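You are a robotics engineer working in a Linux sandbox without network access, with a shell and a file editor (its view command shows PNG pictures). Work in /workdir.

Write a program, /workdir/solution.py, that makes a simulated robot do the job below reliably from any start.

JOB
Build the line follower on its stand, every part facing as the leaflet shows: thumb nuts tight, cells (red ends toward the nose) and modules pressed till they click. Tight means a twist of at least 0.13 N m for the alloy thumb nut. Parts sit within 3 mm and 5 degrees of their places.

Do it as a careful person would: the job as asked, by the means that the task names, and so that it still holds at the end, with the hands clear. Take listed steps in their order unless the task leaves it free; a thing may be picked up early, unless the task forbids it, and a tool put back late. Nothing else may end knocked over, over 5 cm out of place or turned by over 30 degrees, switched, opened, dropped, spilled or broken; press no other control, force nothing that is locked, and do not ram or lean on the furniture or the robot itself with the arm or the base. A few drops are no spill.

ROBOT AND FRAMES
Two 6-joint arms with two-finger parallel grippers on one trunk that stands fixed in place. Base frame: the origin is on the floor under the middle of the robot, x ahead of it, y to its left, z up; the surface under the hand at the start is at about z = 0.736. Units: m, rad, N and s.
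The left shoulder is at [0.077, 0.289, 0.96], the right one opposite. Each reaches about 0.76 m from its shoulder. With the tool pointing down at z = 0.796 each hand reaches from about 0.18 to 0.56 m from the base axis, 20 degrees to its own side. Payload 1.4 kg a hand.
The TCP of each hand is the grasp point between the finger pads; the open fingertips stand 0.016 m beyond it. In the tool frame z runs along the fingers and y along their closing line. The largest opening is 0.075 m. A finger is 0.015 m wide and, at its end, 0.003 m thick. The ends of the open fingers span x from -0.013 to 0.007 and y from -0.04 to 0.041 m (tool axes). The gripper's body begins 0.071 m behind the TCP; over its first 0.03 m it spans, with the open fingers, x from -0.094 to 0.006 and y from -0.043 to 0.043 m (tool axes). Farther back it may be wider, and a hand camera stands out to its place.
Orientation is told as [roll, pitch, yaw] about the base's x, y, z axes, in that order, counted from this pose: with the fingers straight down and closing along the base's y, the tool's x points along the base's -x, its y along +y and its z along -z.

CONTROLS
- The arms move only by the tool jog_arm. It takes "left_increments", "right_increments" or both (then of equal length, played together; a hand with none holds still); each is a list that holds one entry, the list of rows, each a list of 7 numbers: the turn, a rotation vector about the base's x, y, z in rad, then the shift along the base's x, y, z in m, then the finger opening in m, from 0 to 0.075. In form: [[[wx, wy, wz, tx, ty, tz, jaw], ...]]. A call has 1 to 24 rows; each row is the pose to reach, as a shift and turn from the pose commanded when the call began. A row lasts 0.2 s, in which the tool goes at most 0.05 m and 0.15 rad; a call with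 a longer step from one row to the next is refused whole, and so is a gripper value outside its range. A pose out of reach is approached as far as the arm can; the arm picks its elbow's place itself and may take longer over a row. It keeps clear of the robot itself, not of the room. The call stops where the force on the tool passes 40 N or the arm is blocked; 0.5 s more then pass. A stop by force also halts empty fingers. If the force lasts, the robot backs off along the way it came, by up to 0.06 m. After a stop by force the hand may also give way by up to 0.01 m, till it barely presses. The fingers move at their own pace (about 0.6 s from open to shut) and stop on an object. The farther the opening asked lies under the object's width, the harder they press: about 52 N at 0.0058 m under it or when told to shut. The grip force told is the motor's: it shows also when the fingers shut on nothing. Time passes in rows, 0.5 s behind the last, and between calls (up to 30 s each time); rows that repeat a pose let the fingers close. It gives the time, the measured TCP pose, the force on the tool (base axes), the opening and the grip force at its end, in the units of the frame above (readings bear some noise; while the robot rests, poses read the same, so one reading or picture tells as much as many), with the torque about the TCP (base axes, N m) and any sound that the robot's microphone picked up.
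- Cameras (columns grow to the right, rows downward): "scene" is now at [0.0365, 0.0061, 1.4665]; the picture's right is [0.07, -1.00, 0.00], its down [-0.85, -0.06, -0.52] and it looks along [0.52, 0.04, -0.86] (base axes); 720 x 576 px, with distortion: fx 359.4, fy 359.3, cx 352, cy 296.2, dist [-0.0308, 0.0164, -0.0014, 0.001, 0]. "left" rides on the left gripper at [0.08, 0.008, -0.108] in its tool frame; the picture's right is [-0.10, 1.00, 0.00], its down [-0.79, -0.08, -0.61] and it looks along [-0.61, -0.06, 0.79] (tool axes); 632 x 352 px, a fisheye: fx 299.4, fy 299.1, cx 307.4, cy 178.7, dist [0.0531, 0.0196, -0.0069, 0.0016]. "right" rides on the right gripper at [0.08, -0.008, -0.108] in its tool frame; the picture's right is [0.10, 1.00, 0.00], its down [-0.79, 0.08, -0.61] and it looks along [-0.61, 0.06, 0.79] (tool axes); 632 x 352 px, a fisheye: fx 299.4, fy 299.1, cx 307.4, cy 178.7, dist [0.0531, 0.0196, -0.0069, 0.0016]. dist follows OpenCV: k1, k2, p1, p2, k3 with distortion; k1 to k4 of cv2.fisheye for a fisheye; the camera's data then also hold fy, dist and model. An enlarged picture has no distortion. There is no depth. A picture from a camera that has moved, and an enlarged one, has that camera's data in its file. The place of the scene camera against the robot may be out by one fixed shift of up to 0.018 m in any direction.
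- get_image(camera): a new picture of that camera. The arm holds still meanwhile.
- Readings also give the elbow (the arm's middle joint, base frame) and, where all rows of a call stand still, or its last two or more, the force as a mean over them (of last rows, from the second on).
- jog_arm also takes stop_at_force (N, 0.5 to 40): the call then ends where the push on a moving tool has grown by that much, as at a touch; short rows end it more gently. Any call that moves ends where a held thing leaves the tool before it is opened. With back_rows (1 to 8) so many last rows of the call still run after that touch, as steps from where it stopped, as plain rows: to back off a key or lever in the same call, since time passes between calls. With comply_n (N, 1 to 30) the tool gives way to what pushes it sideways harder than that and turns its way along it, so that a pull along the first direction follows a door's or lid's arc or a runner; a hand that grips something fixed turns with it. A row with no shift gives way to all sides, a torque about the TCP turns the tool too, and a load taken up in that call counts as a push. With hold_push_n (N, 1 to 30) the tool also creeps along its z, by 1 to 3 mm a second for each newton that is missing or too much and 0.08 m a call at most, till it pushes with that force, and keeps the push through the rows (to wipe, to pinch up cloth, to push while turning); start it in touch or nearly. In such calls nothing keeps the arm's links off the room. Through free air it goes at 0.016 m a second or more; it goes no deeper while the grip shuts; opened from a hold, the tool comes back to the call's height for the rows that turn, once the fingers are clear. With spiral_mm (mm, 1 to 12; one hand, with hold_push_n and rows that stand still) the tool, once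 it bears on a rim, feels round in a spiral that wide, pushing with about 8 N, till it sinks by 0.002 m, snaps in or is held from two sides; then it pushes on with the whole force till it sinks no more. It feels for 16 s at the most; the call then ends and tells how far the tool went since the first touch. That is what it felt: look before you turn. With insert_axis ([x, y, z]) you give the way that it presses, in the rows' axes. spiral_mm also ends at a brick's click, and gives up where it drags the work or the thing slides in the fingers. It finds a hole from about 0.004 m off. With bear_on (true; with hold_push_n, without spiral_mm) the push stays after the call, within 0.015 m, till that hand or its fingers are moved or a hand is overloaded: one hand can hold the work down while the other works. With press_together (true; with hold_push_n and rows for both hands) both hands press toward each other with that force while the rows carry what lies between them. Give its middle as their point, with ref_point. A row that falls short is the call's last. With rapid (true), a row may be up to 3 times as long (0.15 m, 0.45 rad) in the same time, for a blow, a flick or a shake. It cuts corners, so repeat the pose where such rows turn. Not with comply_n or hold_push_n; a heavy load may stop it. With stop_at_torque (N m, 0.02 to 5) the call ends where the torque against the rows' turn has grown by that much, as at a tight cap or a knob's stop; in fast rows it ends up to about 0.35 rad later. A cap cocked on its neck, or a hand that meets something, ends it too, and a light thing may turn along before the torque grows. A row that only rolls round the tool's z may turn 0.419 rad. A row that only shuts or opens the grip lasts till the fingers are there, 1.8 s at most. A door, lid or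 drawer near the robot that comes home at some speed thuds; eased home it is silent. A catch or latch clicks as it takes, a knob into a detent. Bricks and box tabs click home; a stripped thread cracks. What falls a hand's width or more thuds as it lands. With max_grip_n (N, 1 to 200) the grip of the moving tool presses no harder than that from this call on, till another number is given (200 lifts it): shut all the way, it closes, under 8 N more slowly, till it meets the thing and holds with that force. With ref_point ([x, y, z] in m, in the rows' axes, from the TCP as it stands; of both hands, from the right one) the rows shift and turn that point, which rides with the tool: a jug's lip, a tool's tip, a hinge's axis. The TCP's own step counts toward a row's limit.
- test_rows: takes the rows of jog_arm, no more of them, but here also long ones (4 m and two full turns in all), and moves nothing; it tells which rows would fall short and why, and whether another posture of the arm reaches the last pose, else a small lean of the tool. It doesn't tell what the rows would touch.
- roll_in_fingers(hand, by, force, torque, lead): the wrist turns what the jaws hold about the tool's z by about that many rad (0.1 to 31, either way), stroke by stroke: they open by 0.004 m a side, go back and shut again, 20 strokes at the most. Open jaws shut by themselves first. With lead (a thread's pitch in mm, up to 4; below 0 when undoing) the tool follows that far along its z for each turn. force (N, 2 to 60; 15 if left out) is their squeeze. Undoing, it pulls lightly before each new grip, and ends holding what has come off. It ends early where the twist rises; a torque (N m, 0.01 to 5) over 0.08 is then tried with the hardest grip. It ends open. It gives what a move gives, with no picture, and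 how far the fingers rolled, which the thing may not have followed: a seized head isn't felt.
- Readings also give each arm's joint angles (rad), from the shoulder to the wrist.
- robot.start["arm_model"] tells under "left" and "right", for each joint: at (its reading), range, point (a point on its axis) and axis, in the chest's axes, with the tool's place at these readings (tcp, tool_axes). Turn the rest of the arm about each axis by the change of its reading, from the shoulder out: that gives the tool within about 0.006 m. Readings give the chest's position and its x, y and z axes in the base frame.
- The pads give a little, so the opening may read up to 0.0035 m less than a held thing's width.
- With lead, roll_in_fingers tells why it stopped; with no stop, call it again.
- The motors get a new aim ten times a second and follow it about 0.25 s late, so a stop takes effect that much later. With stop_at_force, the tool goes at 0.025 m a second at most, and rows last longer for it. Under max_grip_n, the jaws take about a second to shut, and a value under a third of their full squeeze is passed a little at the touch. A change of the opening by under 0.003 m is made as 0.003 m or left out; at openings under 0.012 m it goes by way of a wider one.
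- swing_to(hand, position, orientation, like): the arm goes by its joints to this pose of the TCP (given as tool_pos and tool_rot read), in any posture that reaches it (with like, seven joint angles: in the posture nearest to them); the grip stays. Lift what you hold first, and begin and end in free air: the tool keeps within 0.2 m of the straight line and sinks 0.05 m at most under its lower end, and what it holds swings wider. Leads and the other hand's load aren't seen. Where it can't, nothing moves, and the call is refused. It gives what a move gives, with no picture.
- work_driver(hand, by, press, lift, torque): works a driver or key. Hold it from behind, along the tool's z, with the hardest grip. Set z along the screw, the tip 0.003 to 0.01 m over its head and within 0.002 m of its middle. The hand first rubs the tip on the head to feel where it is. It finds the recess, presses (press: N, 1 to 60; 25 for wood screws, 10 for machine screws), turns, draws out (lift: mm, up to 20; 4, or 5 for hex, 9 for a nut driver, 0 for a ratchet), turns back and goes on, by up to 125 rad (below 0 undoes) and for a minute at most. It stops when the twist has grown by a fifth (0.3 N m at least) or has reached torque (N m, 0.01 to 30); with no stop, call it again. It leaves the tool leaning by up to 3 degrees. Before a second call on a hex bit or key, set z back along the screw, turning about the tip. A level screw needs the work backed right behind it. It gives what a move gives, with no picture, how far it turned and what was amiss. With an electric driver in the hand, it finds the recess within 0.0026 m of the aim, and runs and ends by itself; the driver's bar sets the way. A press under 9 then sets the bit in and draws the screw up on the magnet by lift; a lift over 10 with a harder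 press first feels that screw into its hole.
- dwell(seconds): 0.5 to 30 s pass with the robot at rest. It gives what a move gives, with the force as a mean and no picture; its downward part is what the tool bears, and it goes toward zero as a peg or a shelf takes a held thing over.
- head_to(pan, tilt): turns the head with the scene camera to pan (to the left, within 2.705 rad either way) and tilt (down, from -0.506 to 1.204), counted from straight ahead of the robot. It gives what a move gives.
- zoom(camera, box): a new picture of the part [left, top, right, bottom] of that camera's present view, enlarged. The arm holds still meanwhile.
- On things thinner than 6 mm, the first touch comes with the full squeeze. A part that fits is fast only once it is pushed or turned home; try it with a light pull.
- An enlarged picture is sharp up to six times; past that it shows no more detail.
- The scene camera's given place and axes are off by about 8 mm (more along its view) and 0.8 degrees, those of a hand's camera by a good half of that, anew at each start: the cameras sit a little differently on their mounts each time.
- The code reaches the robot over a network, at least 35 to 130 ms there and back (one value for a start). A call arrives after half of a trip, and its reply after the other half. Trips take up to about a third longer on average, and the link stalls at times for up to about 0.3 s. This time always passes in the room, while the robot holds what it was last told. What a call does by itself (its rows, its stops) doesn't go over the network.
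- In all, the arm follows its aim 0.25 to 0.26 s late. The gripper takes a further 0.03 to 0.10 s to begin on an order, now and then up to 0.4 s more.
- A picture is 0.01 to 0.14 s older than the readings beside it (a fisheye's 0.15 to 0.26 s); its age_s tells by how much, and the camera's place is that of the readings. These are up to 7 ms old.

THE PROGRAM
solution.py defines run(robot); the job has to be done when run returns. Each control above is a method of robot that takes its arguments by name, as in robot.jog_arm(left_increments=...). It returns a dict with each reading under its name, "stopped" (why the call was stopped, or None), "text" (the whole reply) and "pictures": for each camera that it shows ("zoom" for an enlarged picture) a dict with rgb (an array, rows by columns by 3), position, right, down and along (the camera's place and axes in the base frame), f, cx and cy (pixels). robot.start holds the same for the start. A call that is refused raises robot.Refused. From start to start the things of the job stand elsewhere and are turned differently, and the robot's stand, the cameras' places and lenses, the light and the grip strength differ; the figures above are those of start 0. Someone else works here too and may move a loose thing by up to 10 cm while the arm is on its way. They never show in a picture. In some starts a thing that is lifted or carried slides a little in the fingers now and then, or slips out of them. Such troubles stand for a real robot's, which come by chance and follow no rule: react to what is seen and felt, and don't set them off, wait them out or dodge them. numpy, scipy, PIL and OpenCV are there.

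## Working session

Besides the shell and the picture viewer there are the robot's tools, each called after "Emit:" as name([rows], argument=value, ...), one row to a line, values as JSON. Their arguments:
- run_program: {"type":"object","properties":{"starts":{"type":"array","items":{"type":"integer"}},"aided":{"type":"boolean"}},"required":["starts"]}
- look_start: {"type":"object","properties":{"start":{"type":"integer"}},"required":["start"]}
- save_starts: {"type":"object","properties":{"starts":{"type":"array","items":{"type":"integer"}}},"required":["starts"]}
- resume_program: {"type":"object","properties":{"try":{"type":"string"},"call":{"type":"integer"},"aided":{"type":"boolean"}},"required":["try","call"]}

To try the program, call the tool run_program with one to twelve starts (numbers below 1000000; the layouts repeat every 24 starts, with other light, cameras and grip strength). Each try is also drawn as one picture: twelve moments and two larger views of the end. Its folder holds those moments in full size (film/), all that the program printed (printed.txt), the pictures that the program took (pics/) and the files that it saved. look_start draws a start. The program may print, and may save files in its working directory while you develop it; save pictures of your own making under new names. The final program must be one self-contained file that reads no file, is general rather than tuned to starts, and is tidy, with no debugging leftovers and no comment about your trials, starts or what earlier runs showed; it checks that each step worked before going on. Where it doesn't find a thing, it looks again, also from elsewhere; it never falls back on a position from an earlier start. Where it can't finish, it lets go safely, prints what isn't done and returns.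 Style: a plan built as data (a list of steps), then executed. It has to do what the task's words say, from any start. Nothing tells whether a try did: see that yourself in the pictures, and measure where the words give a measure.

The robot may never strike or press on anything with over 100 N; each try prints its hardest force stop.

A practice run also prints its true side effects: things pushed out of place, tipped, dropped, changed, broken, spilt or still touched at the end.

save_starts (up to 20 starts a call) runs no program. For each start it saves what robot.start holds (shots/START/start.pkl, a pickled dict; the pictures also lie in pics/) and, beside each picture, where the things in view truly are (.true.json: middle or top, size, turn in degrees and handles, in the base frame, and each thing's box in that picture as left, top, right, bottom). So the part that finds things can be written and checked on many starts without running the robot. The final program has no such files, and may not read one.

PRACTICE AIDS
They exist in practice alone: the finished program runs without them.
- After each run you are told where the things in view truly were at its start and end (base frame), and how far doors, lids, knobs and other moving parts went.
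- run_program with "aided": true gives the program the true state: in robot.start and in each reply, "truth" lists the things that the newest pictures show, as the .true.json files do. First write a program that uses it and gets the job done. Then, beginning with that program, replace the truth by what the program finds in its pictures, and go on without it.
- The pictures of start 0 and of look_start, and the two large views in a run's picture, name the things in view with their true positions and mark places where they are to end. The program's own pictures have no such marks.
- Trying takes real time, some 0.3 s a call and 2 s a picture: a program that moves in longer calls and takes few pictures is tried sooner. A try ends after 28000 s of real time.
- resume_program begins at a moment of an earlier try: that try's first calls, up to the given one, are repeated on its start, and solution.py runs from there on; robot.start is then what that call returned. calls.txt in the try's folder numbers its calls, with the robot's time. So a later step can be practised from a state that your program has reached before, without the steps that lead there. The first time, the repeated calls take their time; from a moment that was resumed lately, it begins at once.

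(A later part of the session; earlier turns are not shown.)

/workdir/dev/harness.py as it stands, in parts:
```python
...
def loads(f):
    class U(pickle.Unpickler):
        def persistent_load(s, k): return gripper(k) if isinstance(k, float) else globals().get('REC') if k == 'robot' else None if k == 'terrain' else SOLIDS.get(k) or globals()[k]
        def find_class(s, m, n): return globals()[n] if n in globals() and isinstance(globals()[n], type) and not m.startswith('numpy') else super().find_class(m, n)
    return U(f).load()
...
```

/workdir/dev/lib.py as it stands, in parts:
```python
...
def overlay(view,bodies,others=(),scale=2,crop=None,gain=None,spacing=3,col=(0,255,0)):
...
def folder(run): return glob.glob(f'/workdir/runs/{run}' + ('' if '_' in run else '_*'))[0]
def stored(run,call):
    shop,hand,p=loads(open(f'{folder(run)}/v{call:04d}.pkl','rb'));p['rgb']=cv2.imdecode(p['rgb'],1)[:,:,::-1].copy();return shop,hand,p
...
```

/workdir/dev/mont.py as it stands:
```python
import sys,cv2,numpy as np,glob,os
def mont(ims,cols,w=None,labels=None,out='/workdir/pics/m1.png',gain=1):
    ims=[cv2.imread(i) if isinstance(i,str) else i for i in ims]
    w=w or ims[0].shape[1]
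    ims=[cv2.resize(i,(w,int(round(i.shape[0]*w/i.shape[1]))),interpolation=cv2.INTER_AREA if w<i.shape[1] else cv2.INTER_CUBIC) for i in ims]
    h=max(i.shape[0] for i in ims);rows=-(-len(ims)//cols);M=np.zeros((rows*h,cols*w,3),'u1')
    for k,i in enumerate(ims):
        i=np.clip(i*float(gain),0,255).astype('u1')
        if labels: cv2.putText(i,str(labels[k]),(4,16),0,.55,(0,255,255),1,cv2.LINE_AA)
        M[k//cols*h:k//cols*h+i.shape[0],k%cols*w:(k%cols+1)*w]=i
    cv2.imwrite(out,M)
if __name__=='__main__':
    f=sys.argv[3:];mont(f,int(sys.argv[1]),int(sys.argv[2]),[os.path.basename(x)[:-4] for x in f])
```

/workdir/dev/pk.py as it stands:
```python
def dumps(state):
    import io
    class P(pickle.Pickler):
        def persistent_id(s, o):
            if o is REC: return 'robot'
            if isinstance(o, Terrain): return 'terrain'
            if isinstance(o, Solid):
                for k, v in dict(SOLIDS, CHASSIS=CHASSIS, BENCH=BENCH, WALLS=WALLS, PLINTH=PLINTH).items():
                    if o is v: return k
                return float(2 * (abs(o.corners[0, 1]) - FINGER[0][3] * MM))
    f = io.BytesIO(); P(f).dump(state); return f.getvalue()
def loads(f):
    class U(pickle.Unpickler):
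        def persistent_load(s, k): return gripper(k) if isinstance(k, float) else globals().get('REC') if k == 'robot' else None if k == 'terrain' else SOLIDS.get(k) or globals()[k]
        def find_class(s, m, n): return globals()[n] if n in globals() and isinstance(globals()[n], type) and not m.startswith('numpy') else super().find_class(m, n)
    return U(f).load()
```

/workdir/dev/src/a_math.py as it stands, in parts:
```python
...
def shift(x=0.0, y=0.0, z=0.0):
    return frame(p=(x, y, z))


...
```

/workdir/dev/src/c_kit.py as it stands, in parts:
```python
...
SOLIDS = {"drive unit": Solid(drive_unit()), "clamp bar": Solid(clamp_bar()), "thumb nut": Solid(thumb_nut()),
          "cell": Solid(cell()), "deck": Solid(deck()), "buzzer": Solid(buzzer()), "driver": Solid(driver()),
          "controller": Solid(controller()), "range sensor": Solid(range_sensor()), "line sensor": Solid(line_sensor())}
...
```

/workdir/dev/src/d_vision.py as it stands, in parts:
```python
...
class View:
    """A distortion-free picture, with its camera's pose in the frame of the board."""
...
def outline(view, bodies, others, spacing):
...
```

View /workdir/pics/m1.png

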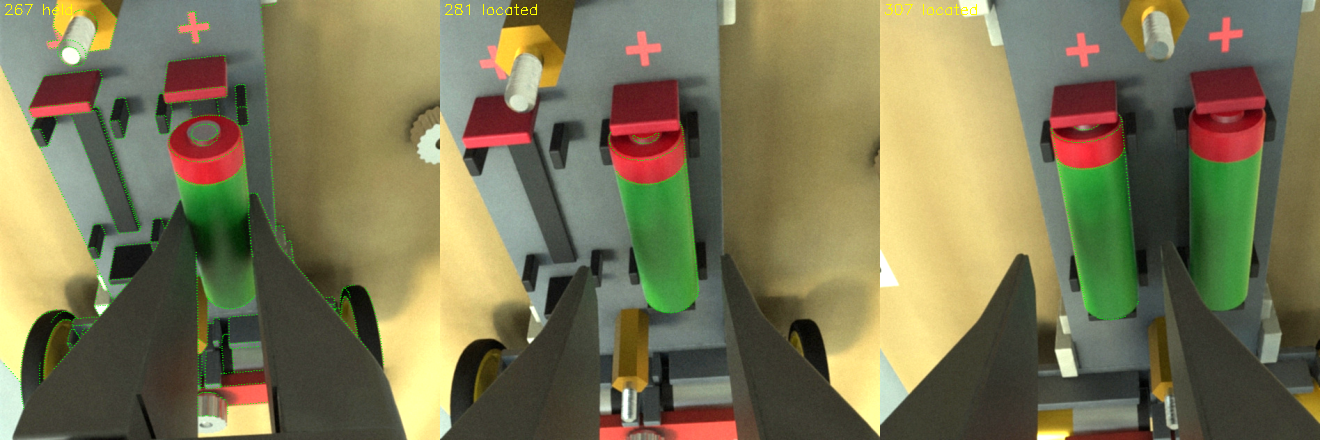

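```bash
cd /workdir/dev; ./L 027 130 | grep " held" | sed -n '6,20p' | cut -d' ' -f1,4-; cat > v1.py <<'EOF'
from lib import *
def shot(run,call,tag):
    f=open(folder(run)+'/snaps.pkl','rb')
    while True:
        x=loads(f)
        if x[0]==call and x[1]==tag: break
    shop,hand,p=stored(run,call);return View(p,x[2]),x[3],x[4],shop,hand
if __name__=='__main__':
    v,b,o,shop,hand=shot('027',307,'located')
    ims=[overlay(v,[(SOLIDS['cell'],shift(.01225,-.0175,.035))]+o[:-1],o[-1:],3,(220,90,420,290),spacing=2)]
    v,b,o,shop,hand=shot('027',249,'held')
    line=outline(v,b[-1:],[],3).pixels;c=line[line[:,1].argmin()]
    ims.append(overlay(v,b[-2:],[],3,(int(c[0])-100,int(c[1])-30,int(c[0])+100,int(c[1])+170),spacing=2))
    cv2.imwrite('/workdir/pics/m1.png',np.hstack(ims))
EOF
python v1.py
```

```text
[249 0.78 [0.04 -0.3 -0.07 -0.4 -0.05 -0.09]
[251 0.82 [-0.05 -0.01 0.03 0. -0.05 0.03]
[257 0.73 [0.01 0.08 -0.03 0.01 0. 0.]
[260 0.79 [0. -0.04 0.01 -0.02 -0.02 -0.01]
[267 0.79 [-0.02 4.17 0. -0.29 0.01 -0.2]
[272 0.76 [-0.03 2.49 -0.04 -0.35 -0.04 0.03]
[275 0.77 [-0.02 0.08 -0.04 0.03 -0. 0.01]
[290 0.75 [0.04 -0.05 0. -1.1 0.02 0.22]
[292 0.83 [-0.04 0.03 0.01 0.11 -0.06 -0.13]
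[297 0.8 [0.02 0.01 -0.04 -0.08 -0.03 0.12]
[301 0.78 [-0.02 0.09 -0.05 -0.06 -0.01 0.07]
```

View /workdir/pics/m1.png

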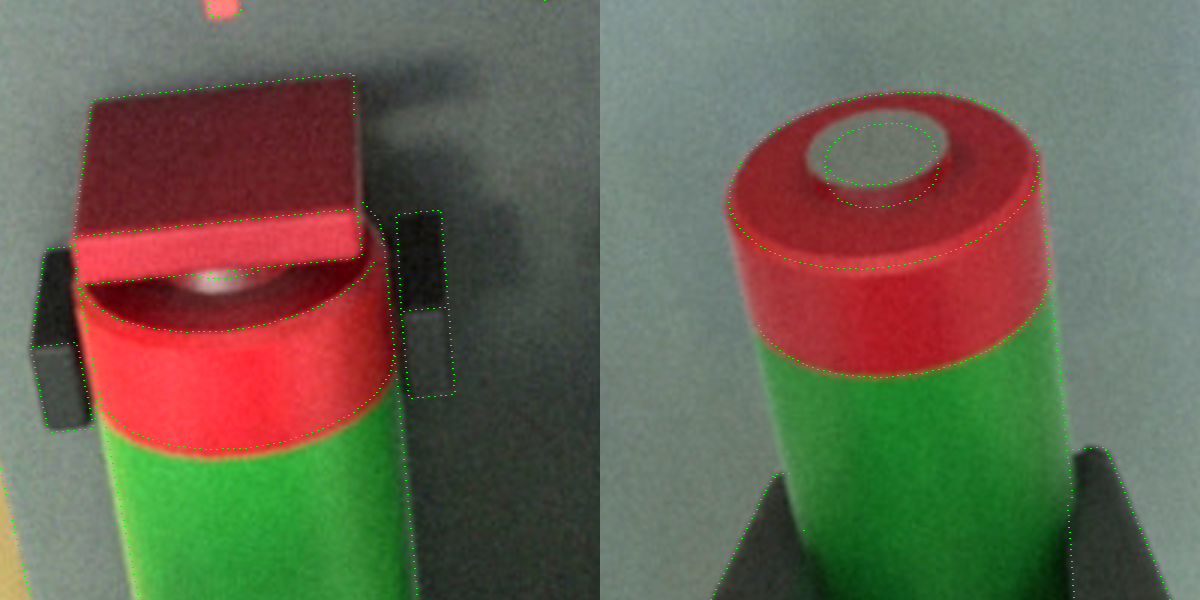

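```bash
cd /workdir/dev; wc src/*; cat src/e_arm.py
```

```text
   119    434   3231 src/a_math.py
    80    510   3822 src/b_solid.py
   194   1375   9479 src/c_kit.py
   279   1798  14542 src/d_vision.py
   351   2059  16966 src/e_arm.py
   163    939   8478 src/f_eye.py
   101    701   5461 src/g_room.py
   219   1463  11899 src/g_sight.py
   156    954   8484 src/h_world.py
   114    728   5929 src/i_search.py
   200   1505  11841 src/j_grips.py
   124    734   6058 src/k_handle.py
   117    724   5597 src/l_fit.py
    98    564   5105 src/m_nut.py
   102    571   4476 src/n_plan.py
  2417  15059 121368 total
# ----------------------------------------------------------------------------
# An arm: its kinematics, its calibration from pictures and its moves
# ----------------------------------------------------------------------------

TOOL_DOWN = np.diag([-1.0, 1, -1])
LINKS = np.array([[0, 0, 0], [20, 0, 0], [0, 0, 264], [245, 0, 60], [74, 0, 0], [0, 0, 0]]) * MM
JOINT_AXES, JOINT_SIGNS = (2, 1, 1, 1, 2, 0), (1, 1, 1, 1, -1, 1)
WRIST_TO_TOOL = frame(rot_y(np.pi / 2), (0.1663, 0, -0.044))
JOINT_LOW = np.array([-1.6, -1.5, -1.05, -1.5, -1.5, -2.03])
JOINT_HIGH = np.array([1.6, 2.0, 1.4, 1.5, 1.5, 2.03])
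READ_ZEROS = np.array([0, 0, 90, 0, 90, 0]) * DEG
LINK_MASSES = np.array([0.15, 1.14, 0.69, 0.46, 0.37, 0.9])
LINK_MIDDLES = np.array([[0, 0, 0], [0, 0, 130], [125, 0, 55], [50, 0, 0], [10, 0, 0], [70, 0, -20]]) * MM
MOTOR_STIFFNESS = np.array([80.0, 80, 80, 10, 10, 10])
FLEX = np.array([0.03, 0.056, 0.035, 0.05, 0.055, 0.04])
AIM_SCATTER = np.array([2.0, 2.8, 4.0, 3.0, 2.6, 2.2]) * 1e-3
GEAR_PLAY = np.array([2.7, 0, 0, 0, 0.7, 0.9]) * 1e-3
OPEN = 0.075


class Trouble(Exception):
    """A step did not go as planned."""


def link_frames(q):
    """The frames of the six links for joint angles (..., 6), from the arm's foot."""
    frames = [np.eye(4)]
    for k in range(6):
        frames.append(frames[-1] @ frame(rot_axis(JOINT_AXES[k], JOINT_SIGNS[k] * q[..., k]), LINKS[k]))
    return np.stack(frames[1:], axis=-3)


def forward(q):
    return link_frames(q)[..., 5, :, :] @ WRIST_TO_TOOL


def backward(T):
    """Joint angles for tool poses (..., 4, 4); the elbow is held straight where a pose is too far."""
    wrist = T @ inverse(WRIST_TO_TOOL)
    x, y, z = np.moveaxis(wrist[..., :3, 3], -1, 0)
    swing = np.arctan2(y, x)
    hand = rot_z(-swing) @ wrist[..., :3, :3]
    lean = -np.arcsin(np.clip(hand[..., 1, 0], -1, 1))
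    pitch = np.arctan2(-hand[..., 2, 0], hand[..., 0, 0])
    rest = rot_z(lean) @ rot_y(-pitch) @ hand
    out, up = np.hypot(x, y) - LINKS[1, 0] - LINKS[4, 0] * np.cos(pitch), z + LINKS[4, 0] * np.sin(pitch)
    upper, fore = LINKS[2, 2], norm(LINKS[3])
    bend = np.arccos(np.clip((out ** 2 + up ** 2 - upper ** 2 - fore ** 2) / (2 * upper * fore), -1, 1))
    shoulder = np.arctan2(out, up) - np.arctan2(fore * np.sin(bend), upper + fore * np.cos(bend))
    elbow = bend - np.arctan2(LINKS[3, 0], LINKS[3, 2])
    return np.stack([swing, shoulder, elbow, pitch - shoulder - elbow, lean,
                     np.arctan2(rest[..., 2, 1], rest[..., 1, 1])], axis=-1)


def joint_lines(q):
    frames = link_frames(q)
    axes = np.stack([JOINT_SIGNS[k] * frames[..., k, :3, JOINT_AXES[k]] for k in range(6)], axis=-2)
    return frames, axes, frames[..., :3, 3]


def jacobian(q, point):
    """The twist about a point of the hand (rows) for a turn of each joint (columns)."""
    _, axes, origins = joint_lines(q)
    return np.swapaxes(np.concatenate([axes, np.cross(axes, point[..., None, :] - origins)], axis=-1), -1, -2)


def gravity_torques(q):
    frames, axes, origins = joint_lines(q)
    middles = (frames[..., :3, :3] @ LINK_MIDDLES[:, :, None])[..., 0] + origins
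    carried = np.cumsum(LINK_MASSES[::-1])[::-1, None]
    moments = np.flip(np.cumsum(np.flip(middles * LINK_MASSES[:, None], -2), axis=-2), -2) - carried * origins
    return np.sum(np.cross(moments, [0, 0, -9.81]) * axes, axis=-1)


def read_pose(reply, hand):
    turn = Rotation.from_euler("xyz", reply[hand + "_tool_rot"]).as_matrix()
    return frame(turn @ TOOL_DOWN, reply[hand + "_tool_pos"])


def camera_pose(picture):
    left, _, right = np.linalg.svd(np.c_[picture["right"], picture["down"], picture["along"]])
    return frame(left @ right, picture["position"])


class Calibration:
    """Where a hand truly is, in the board's frame, at given motor readings.

    The unknowns are the pose of the arm's foot, offsets of the joints, their give under
    gravity and the seat of the tool. What the newest picture adds is trusted near where it was taken.
    """

    SPREAD = np.r_[0.01, 0.01, 0.03, 0.02, 0.02, 0.02, 0.02, 0.05, 0.07, 0.1, 0.04, 0.05,
                   1e-4, 0.002, 0.004, 0.015, 0.015, 0.01, 0.01, 0.01, 0.01, 0.0015, 0.0015, 0.0015]
    UNEXPLAINED = np.r_[0.002, 0.002, 0.002, 0.0008, 0.0008, 0.0006]

    def __init__(self, foot):
        self.first_foot = foot
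        self.sightings = []
        self.covariance = np.diag(self.SPREAD ** 2)
        self.latest = (np.zeros(6), np.zeros(6))
        self.adopt(np.zeros(24))

    def adopt(self, values):
        self.values = values
        self.foot = moved(self.first_foot, values[:6])
        self.seat = moved(np.eye(4), values[18:])

    def slack(self, q):
        return self.values[6:12] + self.values[12:18] * gravity_torques(q)

    def modelled(self, q):
        return self.foot @ forward(q + self.slack(q)) @ self.seat

    def local(self, q):
        where, residual = self.latest
        return residual * np.exp(-np.sum((q - where) ** 2) / 0.4 ** 2)

    def pose(self, q):
        return moved(self.modelled(q), self.local(q))

    def rough_joints(self, T):
        true = backward(inverse(self.foot) @ T @ inverse(self.seat))
        return true - self.slack(true - self.values[6:12])

    def joints(self, T):
        q = self.rough_joints(T)
        for _ in range(2):
            true = backward(inverse(self.foot) @ moved(T, -self.local(q)) @ inverse(self.seat))
            q = true - self.slack(q)
        return q

    def jacobian(self, q, point):
        J = jacobian(q + self.slack(q), apply(inverse(self.foot), point))
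        return np.kron(np.eye(2), self.foot[:3, :3]) @ J

    def slopes(self, q):
        """The twist of the tool for a change of each unknown."""
        T = self.modelled(q)
        J = self.jacobian(q, T[:3, 3])
        return np.c_[carry_twist(self.foot[:3, 3], T[:3, 3]), J, J * gravity_torques(q), np.kron(np.eye(2), T[:3, :3])]

    def doubt(self, q):
        """The covariance of the tool's pose."""
        slopes = self.slopes(q)
        return slopes @ self.covariance @ slopes.T + np.diag(self.UNEXPLAINED ** 2)

    def learn(self, q, pose, covariance):
        self.sightings = [s for s in self.sightings if norm(s[0] - q) > 0.08][-39:]
        self.sightings.append((q, pose, np.linalg.inv(covariance + np.diag(self.UNEXPLAINED ** 2))))
        for _ in range(3 if len(self.sightings) < 4 else 1):
            normal, pull = np.diag(self.SPREAD ** -2), -self.values / self.SPREAD ** 2
            for where, seen, weight in self.sightings:
                slopes, miss = self.slopes(where), difference(seen, self.modelled(where))
                weight = weight / max(1.0, miss @ weight @ miss / 25) ** (len(self.sightings) > 5)
                normal += slopes.T @ weight @ slopes
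                pull += slopes.T @ weight @ miss
            self.covariance = np.linalg.inv(normal)
            self.adopt(self.values + self.covariance @ pull)
        self.latest = (q, difference(pose, self.modelled(q)))


class Friction:
    """How far each motor's aim has to lead its joint: a fixed part, a part that grows with the load, and a sag."""

    SPREAD = np.array([0.0025, 0.025, 0.035])

    def __init__(self):
        self.values = np.c_[np.array([5.5, 6, 5.5, 9, 10, 10]) * 1e-3, np.full(6, 0.145), np.full(6, 0.035)]
        self.covariance = np.tile(np.diag(self.SPREAD ** 2), (6, 1, 1))

    @staticmethod
    def terms(q, direction):
        torque = gravity_torques(q) / MOTOR_STIFFNESS
        return np.stack([direction, direction * np.abs(torque), -torque], axis=-1)

    def lead(self, q, direction):
        return np.sum(self.terms(q, direction) * self.values, axis=-1)

    def learn(self, q, direction, short):
        """Take in by how much the joints that had a direction fell short."""
        terms = self.terms(q, direction) * np.abs(direction)[:, None]
        self.covariance += 0.06 * (np.diag(self.SPREAD ** 2) - self.covariance)
        linked = np.einsum("jab,jb->ja", self.covariance, terms)
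        gain = linked / (np.sum(linked * terms, axis=1) + AIM_SCATTER ** 2)[:, None]
        self.covariance -= gain[:, :, None] * linked[:, None]
        self.values = np.clip(self.values + gain * np.clip(short, -0.008, 0.008)[:, None], [0, 0.05, -0.15], [0.02, 0.25, 0.2])


class Arm:
    """Moves are planned in joint angles; each joint's aim leads it by its friction and its play."""

    def __init__(self, robot, hand, board):
        self.robot, self.hand = robot, hand
        self.side = 1 if hand == "left" else -1
        self.stand = shift(0.06, 0.3 * self.side, 0.96)
        self.calibration = Calibration(inverse(board) @ self.stand)
        self.friction, self.weight = Friction(), 0.0
        self.jaw, self.clicks = OPEN, 0
        self.q = self.aim = self.motors = backward(inverse(self.stand) @ read_pose(robot.start, hand))
        self.take(robot.start)

    def take_pose(self, reading, angles=None):
        """Blend the readings of tool and joints; the links follow the motors once the gears' give and play are used up."""
        tool = inverse(self.stand) @ reading
        motors = backward(tool)
        J = jacobian(motors, tool[:3, 3]) * np.repeat([1, 7], 3)[:, None]
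        signs = np.where(np.equal(JOINT_AXES, 1), 1, -self.side)
        told, trust = (self.motors, 0.05) if angles is None else ((np.delete(angles, 2) - READ_ZEROS) * signs, 1)
        self.motors = motors + np.linalg.solve(J.T @ J + trust * np.eye(6), trust * (told - motors))
        driven = self.motors - FLEX * (self.aim - self.motors)
        self.q = np.clip(self.q, driven - GEAR_PLAY, driven + GEAR_PLAY)

    def take(self, reply):
        """Take in the readings of a reply."""
        if reply.get("stopped"):
            self.aim = backward(inverse(self.stand) @ read_pose(reply, self.hand))
        self.gap, self.angles = reply[self.hand + "_finger_gap"], list(reply[self.hand + "_joint angles"])
        self.take_pose(read_pose(reply, self.hand), self.angles)
        self.listen(reply)
        self.rested = False
        self.twist = reply[self.hand + "_wrist_torque"][2]  #D
        self.force, self.reply = self.calibration.foot[:3, :3] @ reply[self.hand + "_ft_force"], {k: v for k, v in reply.items() if k != 'pictures'}  #D

    def listen(self, reply):
        sounds = " ".join(line for line in reply.get("text", "").splitlines() if "heard" in line)
        self.clicks += sounds.count("snap") + sounds.count("click")
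        if sounds or reply.get('stopped'): say('SOUND', sounds, reply.get('stopped'))  #D

    @property
    def pose(self):
        return self.calibration.pose(self.q)

    def joints(self, T):
        return self.calibration.joints(T)

    def aim_for(self, q, direction):
        """The aims that bring the joints to these angles from a direction, or let them rest there."""
        carrying = self.weight * jacobian(q, forward(q)[..., :3, 3])[..., 5, :] / MOTOR_STIFFNESS
        return q + direction * GEAR_PLAY + self.friction.lead(q, direction) + carrying

    def send(self, aims, jaws=None, **options):
        """Play joint aims, one a row, with more rows put in where a step is too long."""
        jaws = [self.jaw] * len(aims) if jaws is None else jaws
        limit = np.array([0.14, 0.046]) * (3 if options.get("rapid") else 1)
        rows, last = [], self.aim
        for aim, jaw in zip(aims, jaws):
            count = 1
            while True:
                steps = np.linspace(last, aim, count + 1)
                poses = forward(steps)
                if np.all(np.linalg.norm(difference(poses[1:], poses[:-1]).reshape(-1, 2, 3), axis=2) < limit):
                    break
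                count += 1
            rows += [(step, jaw) for step in steps[1:]]
            last = aim
        for first in range(0, len(rows), 24):
            batch = rows[first:first + 24]
            start = forward(self.aim)
            increments = [[*difference(forward(aim), start).tolist(), float(jaw)] for aim, jaw in batch]
            reply = self.robot.jog_arm(**{self.hand + "_increments": [increments]}, **options)
            if "out of reach" in reply["text"]:
                reply["stopped"] = reply["stopped"] or "out of reach"
            self.aim, self.jaw = batch[-1]
            self.take(reply)
            if reply["stopped"]:
                self.swing(self.aim)
                break
        return reply

    def swing(self, aim):
        """Set the aim outright, to one near by; this is steadier than a row, and after a stop it makes the aim known again."""
        pose = self.stand @ forward(aim)
        turn = Rotation.from_matrix(pose[:3, :3] @ TOOL_DOWN).as_euler("xyz")
        try:
            reply = self.robot.swing_to(hand=self.hand, position=pose[:3, 3].tolist(), orientation=turn.tolist(), like=self.angles)
        except self.robot.Refused:
            say('SWING REFUSED', traceback.format_exc()[-300:])  #D
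            reply = self.robot.jog_arm(**{self.hand + "_increments": [[[*difference(forward(aim), forward(self.aim)).tolist(), self.jaw]] * 2]}, rapid=True)
        self.aim = aim
        self.take(reply)

    def aims_along(self, start, path):
        directions = np.clip(np.diff(np.vstack([start, path]), axis=0) / 1e-3, -1, 1)
        return self.aim_for(np.array(path), directions), directions

    def follow(self, path, **options):
        """Lead the joints through a path of joint angles, one a row, and learn their friction."""
        start = self.q
        aims, directions = self.aims_along(start, path)
        reply = self.send([*aims, aims[-1]], **options)
        if not reply["stopped"]:
            steady = (np.abs(directions[-2:].mean(0)) == 1) & (np.abs(path[-1] - start) > 0.005)
            slow = len(path) > 2 and np.abs(path[-1] - path[-3]).max() < 0.04
            self.friction.learn(self.q, directions[-1] * steady * slow, path[-1] - self.q)
        return reply

    def line(self, T, step=0.02):
        """Joint angles along the straight way to a pose."""
        start = self.pose
        twist = difference(T, start)
        count = int(max(norm(twist[3:]) / step, norm(twist[:3]) / 0.12)) + 1
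        return [self.joints(between(start, T, (k + 1) / count)) for k in range(count)]

    def approach(self, T):
        """Go straight to a pose, ever more slowly."""
        start = self.pose
        length = max(norm(T[:3, 3] - start[:3, 3]), 0.002)
        left = [gap / length for gap in (0.06, 0.045, 0.03, 0.018, 0.009, 0.004, 0.0015, 0) if gap < 0.85 * length]
        return self.follow([self.joints(between(T, start, share)) for share in left])

    def nudge(self, miss, point, gauge):
        """Make up a small twist about a point with those joints that do it most surely."""
        J, miss = gauge @ self.calibration.jacobian(self.q, point), gauge @ miss
        best = (np.inf, np.zeros(6))
        for chosen in itertools.product((0, 1), repeat=6):
            used = J * chosen
            turn = np.linalg.solve(used.T @ used + np.eye(6) / 0.05 ** 2, used.T @ miss)
            cost = np.sum((used @ turn - miss) ** 2) + 0.5 * np.sum((used * AIM_SCATTER) ** 2)
            best = min(best, (cost, turn), key=lambda item: item[0])
        start, direction = self.q, np.sign(best[1])
        meant = start + np.clip(best[1], -0.05, 0.05) - 0.3 * direction * AIM_SCATTER
        self.send([self.aim_for(meant, direction)] * 2)
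        stuck = (self.q - start) * direction < 0.3 * np.abs(best[1])
        self.friction.learn(self.q, direction, meant + stuck * direction * AIM_SCATTER - self.q)
        say('    nudge', best[1] / MM, (self.q - start) / MM)  #D

    def settle(self, T, point, gauge, tries=4):
        """Nudge the tool to a pose; the gauge turns a twist about a point into multiples of what is allowed."""
        for _ in range(tries):
            miss = twist_of(T @ inverse(self.pose), point)
            if np.abs(gauge @ miss).max() < 1:
                break
            self.nudge(miss, point, gauge)

    def loaded(self, q, point, wrench):
        """What is to be added to the aims so that the tool bears on a point with this torque and force."""
        return self.calibration.jacobian(q, point).T @ wrench / MOTOR_STIFFNESS

    def heading(self, twist, point):
        """The way in which each joint turns for a twist; joints that hardly turn count for less."""
        return np.clip(2 * np.linalg.solve(self.calibration.jacobian(self.q, point), twist), -1, 1)

    def bear_down(self, point, forces):
        """Press down on a point with each of these forces for a row."""
        heading = self.heading(np.r_[0, 0, 0, -UP], point)
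        return self.send([self.aim_for(self.q, heading * min(1, force / 2))
                          + self.loaded(self.q, point, np.r_[0, 0, 0, -force * UP]) for force in forces])

    def grip(self, opening):
        """Move the fingers and let the joints rest."""
        return self.send([self.aim_for(self.q, np.zeros(6))] * 2, [opening] * 2)
```

```bash
cd /workdir/dev; cat src/l_fit.py src/m_nut.py src/n_plan.py
```

```text
# ----------------------------------------------------------------------------
# Fitting a held part to its seat
# ----------------------------------------------------------------------------

ABOVE_GATE = 2.2 * MM
FEELING = np.array([(0, 0), (0, 0), (1, 0), (-1, 0), (0, 1), (0, -1), (2, 0), (-2, 0)]) * 0.5 * MM


@dataclass(frozen=True)
class Gate:
    """A narrow place on a part's way down (mm and degrees): how high above the seat it is, how far
    the part may be off there along x and y and turned about each axis, and how far aside it is best led."""
    height: float
    play: tuple
    turns: tuple
    aside: tuple = (0, 0)

    def gauge(self, slant):
        """What counts is how far a part is from the slanted line along which it will be dipped."""
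        skew = np.eye(6)
        skew[3:5, 5] = -slant[:2]
        return skew / np.r_[np.radians(self.turns), np.multiply([*self.play, 1.2], MM)][:, None]


def height_over(hand, goal):
    middle = hand.held.solid.middle
    return apply(hand.load, middle)[2] - apply(goal, middle)[2]


def watch(shop, hand):
    """Look at the held part near its seat, where there is no room to make up for a big slide."""
    hold = hand.hold
    inspect(shop, hand)
    slide = difference(hand.hold, hold)
    if norm(slide[:3]) > 6 * DEG or norm(slide[3:]) > 4 * MM:
        raise Trouble(f"the {hand.held.kind} has slid in the fingers")


def line_up(shop, hand, target, point, gauge):
    """Bring the held part to a pose, as the camera sees it."""
    for _ in range(3):
        hand.settle(target @ inverse(hand.hold), point, gauge)
        watch(shop, hand)
        miss = twist_of(target @ inverse(hand.load), point)
        say('  line up', fmt(miss), gauge @ miss)  #D
        if np.abs(gauge @ miss).max() < 1.3:
            return
    hand.settle(target @ inverse(hand.hold), point, gauge)


def pass_gate(shop, hand, goal, gate):
    """The part is dipped in by the shoulder alone: with all other joints at rest its way is known best."""
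    way = shift(*gate.aside * np.full(2, MM)) @ goal
    height = gate.height * MM
    point = apply(way, hand.held.solid.middle * [1, 1, 0]) + height * UP
    depth = min(height + 0.5 * MM, 4.5 * MM)
    for toward, across in FEELING:
        sight = unit((point - hand.camera[:3, 3]) * [1, 1, 0])
        swing = hand.calibration.jacobian(hand.q, point)[3:, 1]
        offset = toward * sight + across * np.cross(UP, sight)
        start = shift(*(offset + height * UP + ABOVE_GATE * swing / swing[2])) @ way
        if abs(height_over(hand, start)) > 2 * MM:
            hand.approach(start @ inverse(hand.hold))
        line_up(shop, hand, start, point, gate.gauge(swing / swing[2]))
        fall = height_over(hand, goal) - height
        dipped = [hand.q + np.eye(6)[1] * sink / -swing[2] for sink in (fall, fall + 1.5 * MM, fall + 2.5 * MM)]
        inside = hand.joints(shift(*(offset + (height - depth) * UP)) @ way @ inverse(hand.hold))
        hand.send([*hand.aims_along(hand.q, dipped)[0]] + [hand.aim_for(inside, hand.heading(np.r_[0, 0, 0, -UP], point))] * 2)
        say('  dipped', fmt(difference(hand.load, goal)), 'gate', gate.height, hand.force)  #D
        if height_over(hand, goal) > height - 3.5 * MM:
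            watch(shop, hand)
            say('  seen  ', fmt(difference(hand.load, goal)))  #D
        if height_over(hand, goal) < height - 0.4 * depth:
            return
        hand.follow(hand.line(shift(z=height + 4 * MM - height_over(hand, goal)) @ hand.pose, 0.002))
    raise Trouble(f"the {hand.held.kind} does not go into its seat")


def press_home(hand):
    point = apply(hand.load, hand.held.solid.middle)
    for force in (16, 24, 33, 33):
        hand.bear_down(point, force * np.array([0.3, 0.55, 0.75, 0.9, 1, 1, 1, 0.6, 0.25, 0]))
        say('  pressed', force, hand.clicks, hand.load[:3, 3] / MM, hand.force)  #D
        if hand.clicks:
            return
    raise Trouble(f"the {hand.held.kind} does not click")


def insert(shop, hand, goal, gates):
    """Lead the held part down through its gates until it rests."""
    margin = 0.014 + 2 * np.sqrt(hand.calibration.doubt(hand.joints(goal @ inverse(hand.hold)))[5, 5])
    above = shift(*gates[0].aside * np.full(2, MM), gates[0].height * MM + margin) @ goal
    shop.travel(hand, hand.joints(above @ inverse(hand.hold)))
    inspect(shop, hand, 0.2)
    hand.clicks = 0
    for gate in gates:
        pass_gate(shop, hand, goal, gate)
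    if height_over(hand, goal) > 1.5 * MM:
        hand.approach(shift(z=-0.5 * MM) @ goal @ inverse(hand.hold))
    say('  down', fmt(difference(hand.load, goal)), hand.force)  #D


def locate(shop, hand, part, goal):
    """Find a part near its seat from a picture; gives how far it is shifted and how far turned from there."""
    others = [known.body for known in shop.parts if known is not part] + shop.fixtures
    view = shop.look(hand, part.middle, max(0.13, norm(part.solid.high - part.solid.low) + 0.04))
    others += hand.bodies(view.pose @ inverse(hand.mount))
    fits = [(fit_edges([view], [(part.solid, start)], others, part.middle, stiffness(1.5 * DEG, MM), (12, 6, 3), spacing=4), start)
            for start in (goal, part.pose)]
    fit, start = max(fits, key=lambda item: item[0].match)
    part.pose = fit.motion @ start
    twist = twist_of(part.pose @ inverse(goal), part.middle)
    say('  located', part.kind, fit.match, fmt(twist))  #D
    snap('located', view, [part.body], others)  #D
    if fit.match < 0.4:
        raise Trouble(f"the {part.kind} does not show in its seat")
    return norm(twist[3:]), norm(twist[:3])
# ----------------------------------------------------------------------------
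# Screwing a thumb nut down
# ----------------------------------------------------------------------------

PITCH = 0.8 * MM
THREAD = 6 * PITCH
TIGHT = 0.28
PUSH = 1.5


class Spanner:
    """A hand's postures round a nut, ordered so that going through them turns it clockwise."""

    STEP = 2 * np.pi / len(SYMMETRIES["thumb nut"])

    def __init__(self, shop, nut, seat, height, near):
        self.shop, self.nut, self.seat, self.height = shop, nut, seat, height
        grips, terrain, choices = grips_of(nut.kind), shop.terrain(nut), []
        for hand in shop.hands:
            costs, openings = holds(hand, nut.kind, seat, grips, terrain)
            for k in np.flatnonzero(np.isfinite(costs).sum(0) > 3):
                rolls = hand.calibration.rough_joints(seat @ SYMMETRIES[nut.kind] @ grips.poses[k])[:, 5]
                for possible, run in itertools.groupby(np.argsort(rolls), lambda turn: np.isfinite(costs[turn, k])):
                    run = list(run)
                    if possible:
                        cost = 60 / len(run) + 2 * grips.costs[k] + costs[run, k].mean() + (hand is not near)
                        choices.append((cost, hand, SYMMETRIES[nut.kind][run] @ grips.poses[k], grips.widths[k],
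                                        openings[run, k].min(), np.argmin(np.abs(rolls[run]))))
        if not choices:
            raise Trouble("there is no room to turn the thumb nut")
        _, self.hand, self.grips, width, opening, self.middle = min(choices, key=lambda choice: choice[0])
        self.open, self.shut = min(opening, width + 0.011), width - SQUEEZE
        self.last, self.at = len(self.grips) - 1, self.middle
        say('spanner', self.hand.hand, len(self.grips), self.middle, 'along', self.grips[0][:3, 2], 'tip', apply(self.grips[0], np.array([0, 0, .016])) / MM, self.open / MM)  #D

    def tool(self, place):
        return shift(z=self.height) @ self.seat @ frame(rot_z(-place * self.STEP)) @ self.grips[0]

    def sweep(self, places, push=0.0):
        """Aims that lead from the present place of the stroke through others."""
        hand = self.hand
        start, *path = (hand.joints(self.tool(place)) for place in (self.at, *places))
        wrench = np.r_[0, 0, 0, -push * UP]
        return [aim + hand.loaded(q, self.nut.middle, wrench) for aim, q in zip(hand.aims_along(start, path)[0], path)]

    def briskly(self, end):
        shares = np.linspace(0, 1, int(abs(end - self.at) / 1.5) + 3)[1:]
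        return self.at + (end - self.at) * np.sin(shares * np.pi / 2)

    def stroke(self, start, end=None):
        """Open, go back, shut and, if an end is given, turn the nut briskly."""
        back = [self.hand.aim, *self.sweep(self.briskly(start))]
        self.at = start
        turn = [] if end is None else self.sweep(self.briskly(end), PUSH)
        self.hand.send(back + back[-1:] + turn, [self.open] * len(back) + [self.shut] * (len(turn) + 1), rapid=True)
        self.advance()

    def advance(self):
        turn = self.hand.pose[:3, :3] @ self.tool(self.last / 2)[:3, :3].T
        place = self.last / 2 - rot_vector(turn)[2] / self.STEP
        self.height = max(0.0, self.height - (place - self.at) * self.STEP / (2 * np.pi) * PITCH)
        self.at = place
        say('  stroke', place, self.height / MM, 'gap', self.hand.gap / MM, 'twist', self.hand.twist, self.torque, fmt(difference(self.hand.pose, self.tool(place)))[3:])  #D
        if self.hand.gap < self.shut + 0.003:
            raise Trouble("the fingers have lost the thumb nut")

    @property
    def torque(self):
        """The twist on the nut shows in how far the wrist is held back from its aim."""
        hand = self.hand
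        lag = hand.aim - hand.motors - hand.friction.lead(hand.q, np.ones(6))
        return lag[5] * MOTOR_STIFFNESS[5] / (1 + hand.friction.values[5, 1])

    def resists(self):
        """With a new grip, try a short turn: a tight nut holds the hand back."""
        self.stroke(max(0, min(self.middle, self.last - 1)))
        for step in (0.25, 0.3, 0.3):
            self.hand.send(self.sweep([self.at + step], PUSH) * 2)
            self.advance()
        return self.torque > TIGHT

    def tighten(self):
        hand = self.hand
        hand.jaw = self.open
        self.shop.travel(hand, hand.joints(shift(z=0.02) @ self.tool(self.at)))
        self.shop.look(hand, self.nut.middle, 0.2)
        hand.approach(self.tool(self.at))
        while self.height > 0.4 * PITCH:
            self.stroke(0, min(self.last, (self.height / PITCH - 0.25) * 2 * np.pi / self.STEP))
        for _ in range(int(4 * 2 * np.pi / self.STEP / self.last)):
            self.stroke(0)
            reply = hand.send(self.sweep(np.arange(0.5, self.last + 0.1, 0.5), PUSH), stop_at_torque=0.18)
            self.advance()
            if (reply["stopped"] or self.torque > TIGHT) and self.resists():
                hand.grip(self.open)
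                withdraw(hand)
                return hand
        raise Trouble("the thumb nut does not get tight")
# ----------------------------------------------------------------------------
# The plan, in the order of the leaflet, and its execution
# ----------------------------------------------------------------------------


@dataclass(frozen=True)
class Step:
    """A part, its seat (mm and degrees) on the chassis or the deck, the gates on its way and how it is made fast."""
    name: str
    kind: str
    base: str
    seat: tuple
    gates: tuple
    fastening: str = "none"


NEAR_BED, FAR_BED = ((Gate(26, (2, 1.5), (2, 2, 2), (0, 3 * side)), Gate(7.5, (0.8, 0.5), (1, 3, 1), (0, -0.2 * side)))
                     for side in SIDES)
BAR_POSTS = (Gate(17.2, (0.45, 0.45), (1.5, 1.5, 1.5)), Gate(6, (0.4, 0.8), (1.5, 1.5, 1.5)))
STUD = (Gate(6.5, (0.4, 0.4), (2, 2, 6)),)
CELL_HOLDER = (Gate(15, (0.5, 1.5), (4, 1.5, 1.5), (-0.7, 0)), Gate(9, (0.3, 0.8), (4, 1, 1), (0.2, 0)))
TWO_STUDS = (Gate(14, (0.4, 0.4), (0.7, 0.7, 0.3)),)
SOCKET = (Gate(3.5, (0.35, 0.8), (1.2, 1.2, 1.2)),)

PLAN = [
    Step("near drive unit", "drive unit", "chassis", (114, -8.4, 36.5, 0), NEAR_BED),
    Step("far drive unit", "drive unit", "chassis", (114, 8.4, 36.5, 180), FAR_BED),
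    Step("clamp bar", "clamp bar", "chassis", (114, 0, 48.8, 0), BAR_POSTS),
    Step("nut on the clamp bar", "thumb nut", "chassis", (114, 0, 54.8, 0), STUD, "screw"),
    Step("far cell", "cell", "chassis", (12.25, 17.5, 35, 0), CELL_HOLDER, "click"),
    Step("near cell", "cell", "chassis", (12.25, -17.5, 35, 0), CELL_HOLDER, "click"),
    Step("upper deck", "deck", "chassis", (12, 0, 54, 0), TWO_STUDS),
    Step("front nut on the deck", "thumb nut", "chassis", (-48, 0, 57, 0), STUD, "screw"),
    Step("rear nut on the deck", "thumb nut", "chassis", (72, 0, 57, 0), STUD, "screw"),
    Step("buzzer", "buzzer", "deck", (-31, 0, 5.5, 0), SOCKET, "click"),
    Step("driver", "driver", "deck", (-2, 0, 5.5, 0), SOCKET, "click"),
    Step("controller", "controller", "deck", (29, 0, 5.5, 0), SOCKET, "click"),
    Step("range sensor", "range sensor", "chassis", (-78.1, 0, 26.5, 0), SOCKET, "click"),
    Step("far line sensor", "line sensor", "chassis", (-114.1, 29, 26.5, 0), SOCKET, "click"),
    Step("near line sensor", "line sensor", "chassis", (-114.1, -29, 26.5, 0), SOCKET, "click"),
]
TRIES = 6


def seat_of(shop, step):
    base = next((part.pose for part in shop.parts if part.fitted and part.kind == step.base), np.eye(4))
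    return base @ frame(rot_z(step.seat[3] * DEG), np.array(step.seat[:3]) * MM)


def carry_out(shop, step):
    """Bring a part to its seat, make it fast and see that it sits."""
    search(shop)
    seat = seat_of(shop, step)
    journey = min((Journey(shop, part, seat) for part in shop.parts if part.kind == step.kind and not part.fitted),
                  key=lambda journey: journey.best_start()[0])
    for _ in range(6):
        hand = pick_up(shop, journey)
        pose, arrived, opening = journey.next_stop(hand)
        if arrived:
            break
        put_down(shop, hand, pose, opening)
    else:
        raise Trouble(f"the {step.kind} cannot be turned the right way up")
    checkpoint('held', shop)  #D
    insert(shop, hand, shift(z=THREAD * (step.fastening == "screw")) @ pose, step.gates)
    if step.fastening == "click":
        press_home(hand)
    part = let_go(shop, hand, opening)
    withdraw(hand)
    if step.fastening == "screw":
        locate(shop, hand, part, shift(z=THREAD) @ pose)
        hand = Spanner(shop, part, seat, THREAD, hand).tighten()
    off, askew = locate(shop, hand, part, pose)
    if off > 2 * MM or askew > 4 * DEG:
        raise Trouble(f"the {step.kind} sits {off / MM:.0f} mm and {askew / DEG:.0f} degrees off")
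    part.fitted = True


def recover(shop):
    """After a trouble, get both hands empty and clear."""
    for hand in shop.hands:
        part = hand.held
        if part and hand.empty:
            lose(shop, hand.give_up())
        elif part:
            pose, _, opening = Journey(shop, part, hand.load).next_stop(hand, aside=True)
            put_down(shop, hand, pose, opening)
        elif hand.gap > hand.jaw + 0.002:
            hand.grip(min(hand.gap + 0.008, OPEN))


def get_ready(robot):
    shop = Workshop(robot)
    for hand in shop.hands:
        hand.learn_mount()
    search(shop, [(hand, np.array([-x * hand.side, y, 0])) for hand in shop.hands[::-1]
                  for x, y in ((0.12, -0.08), (0.38, -0.12), (0.25, 0.07))])
    return shop


def run(robot):
    pass
```

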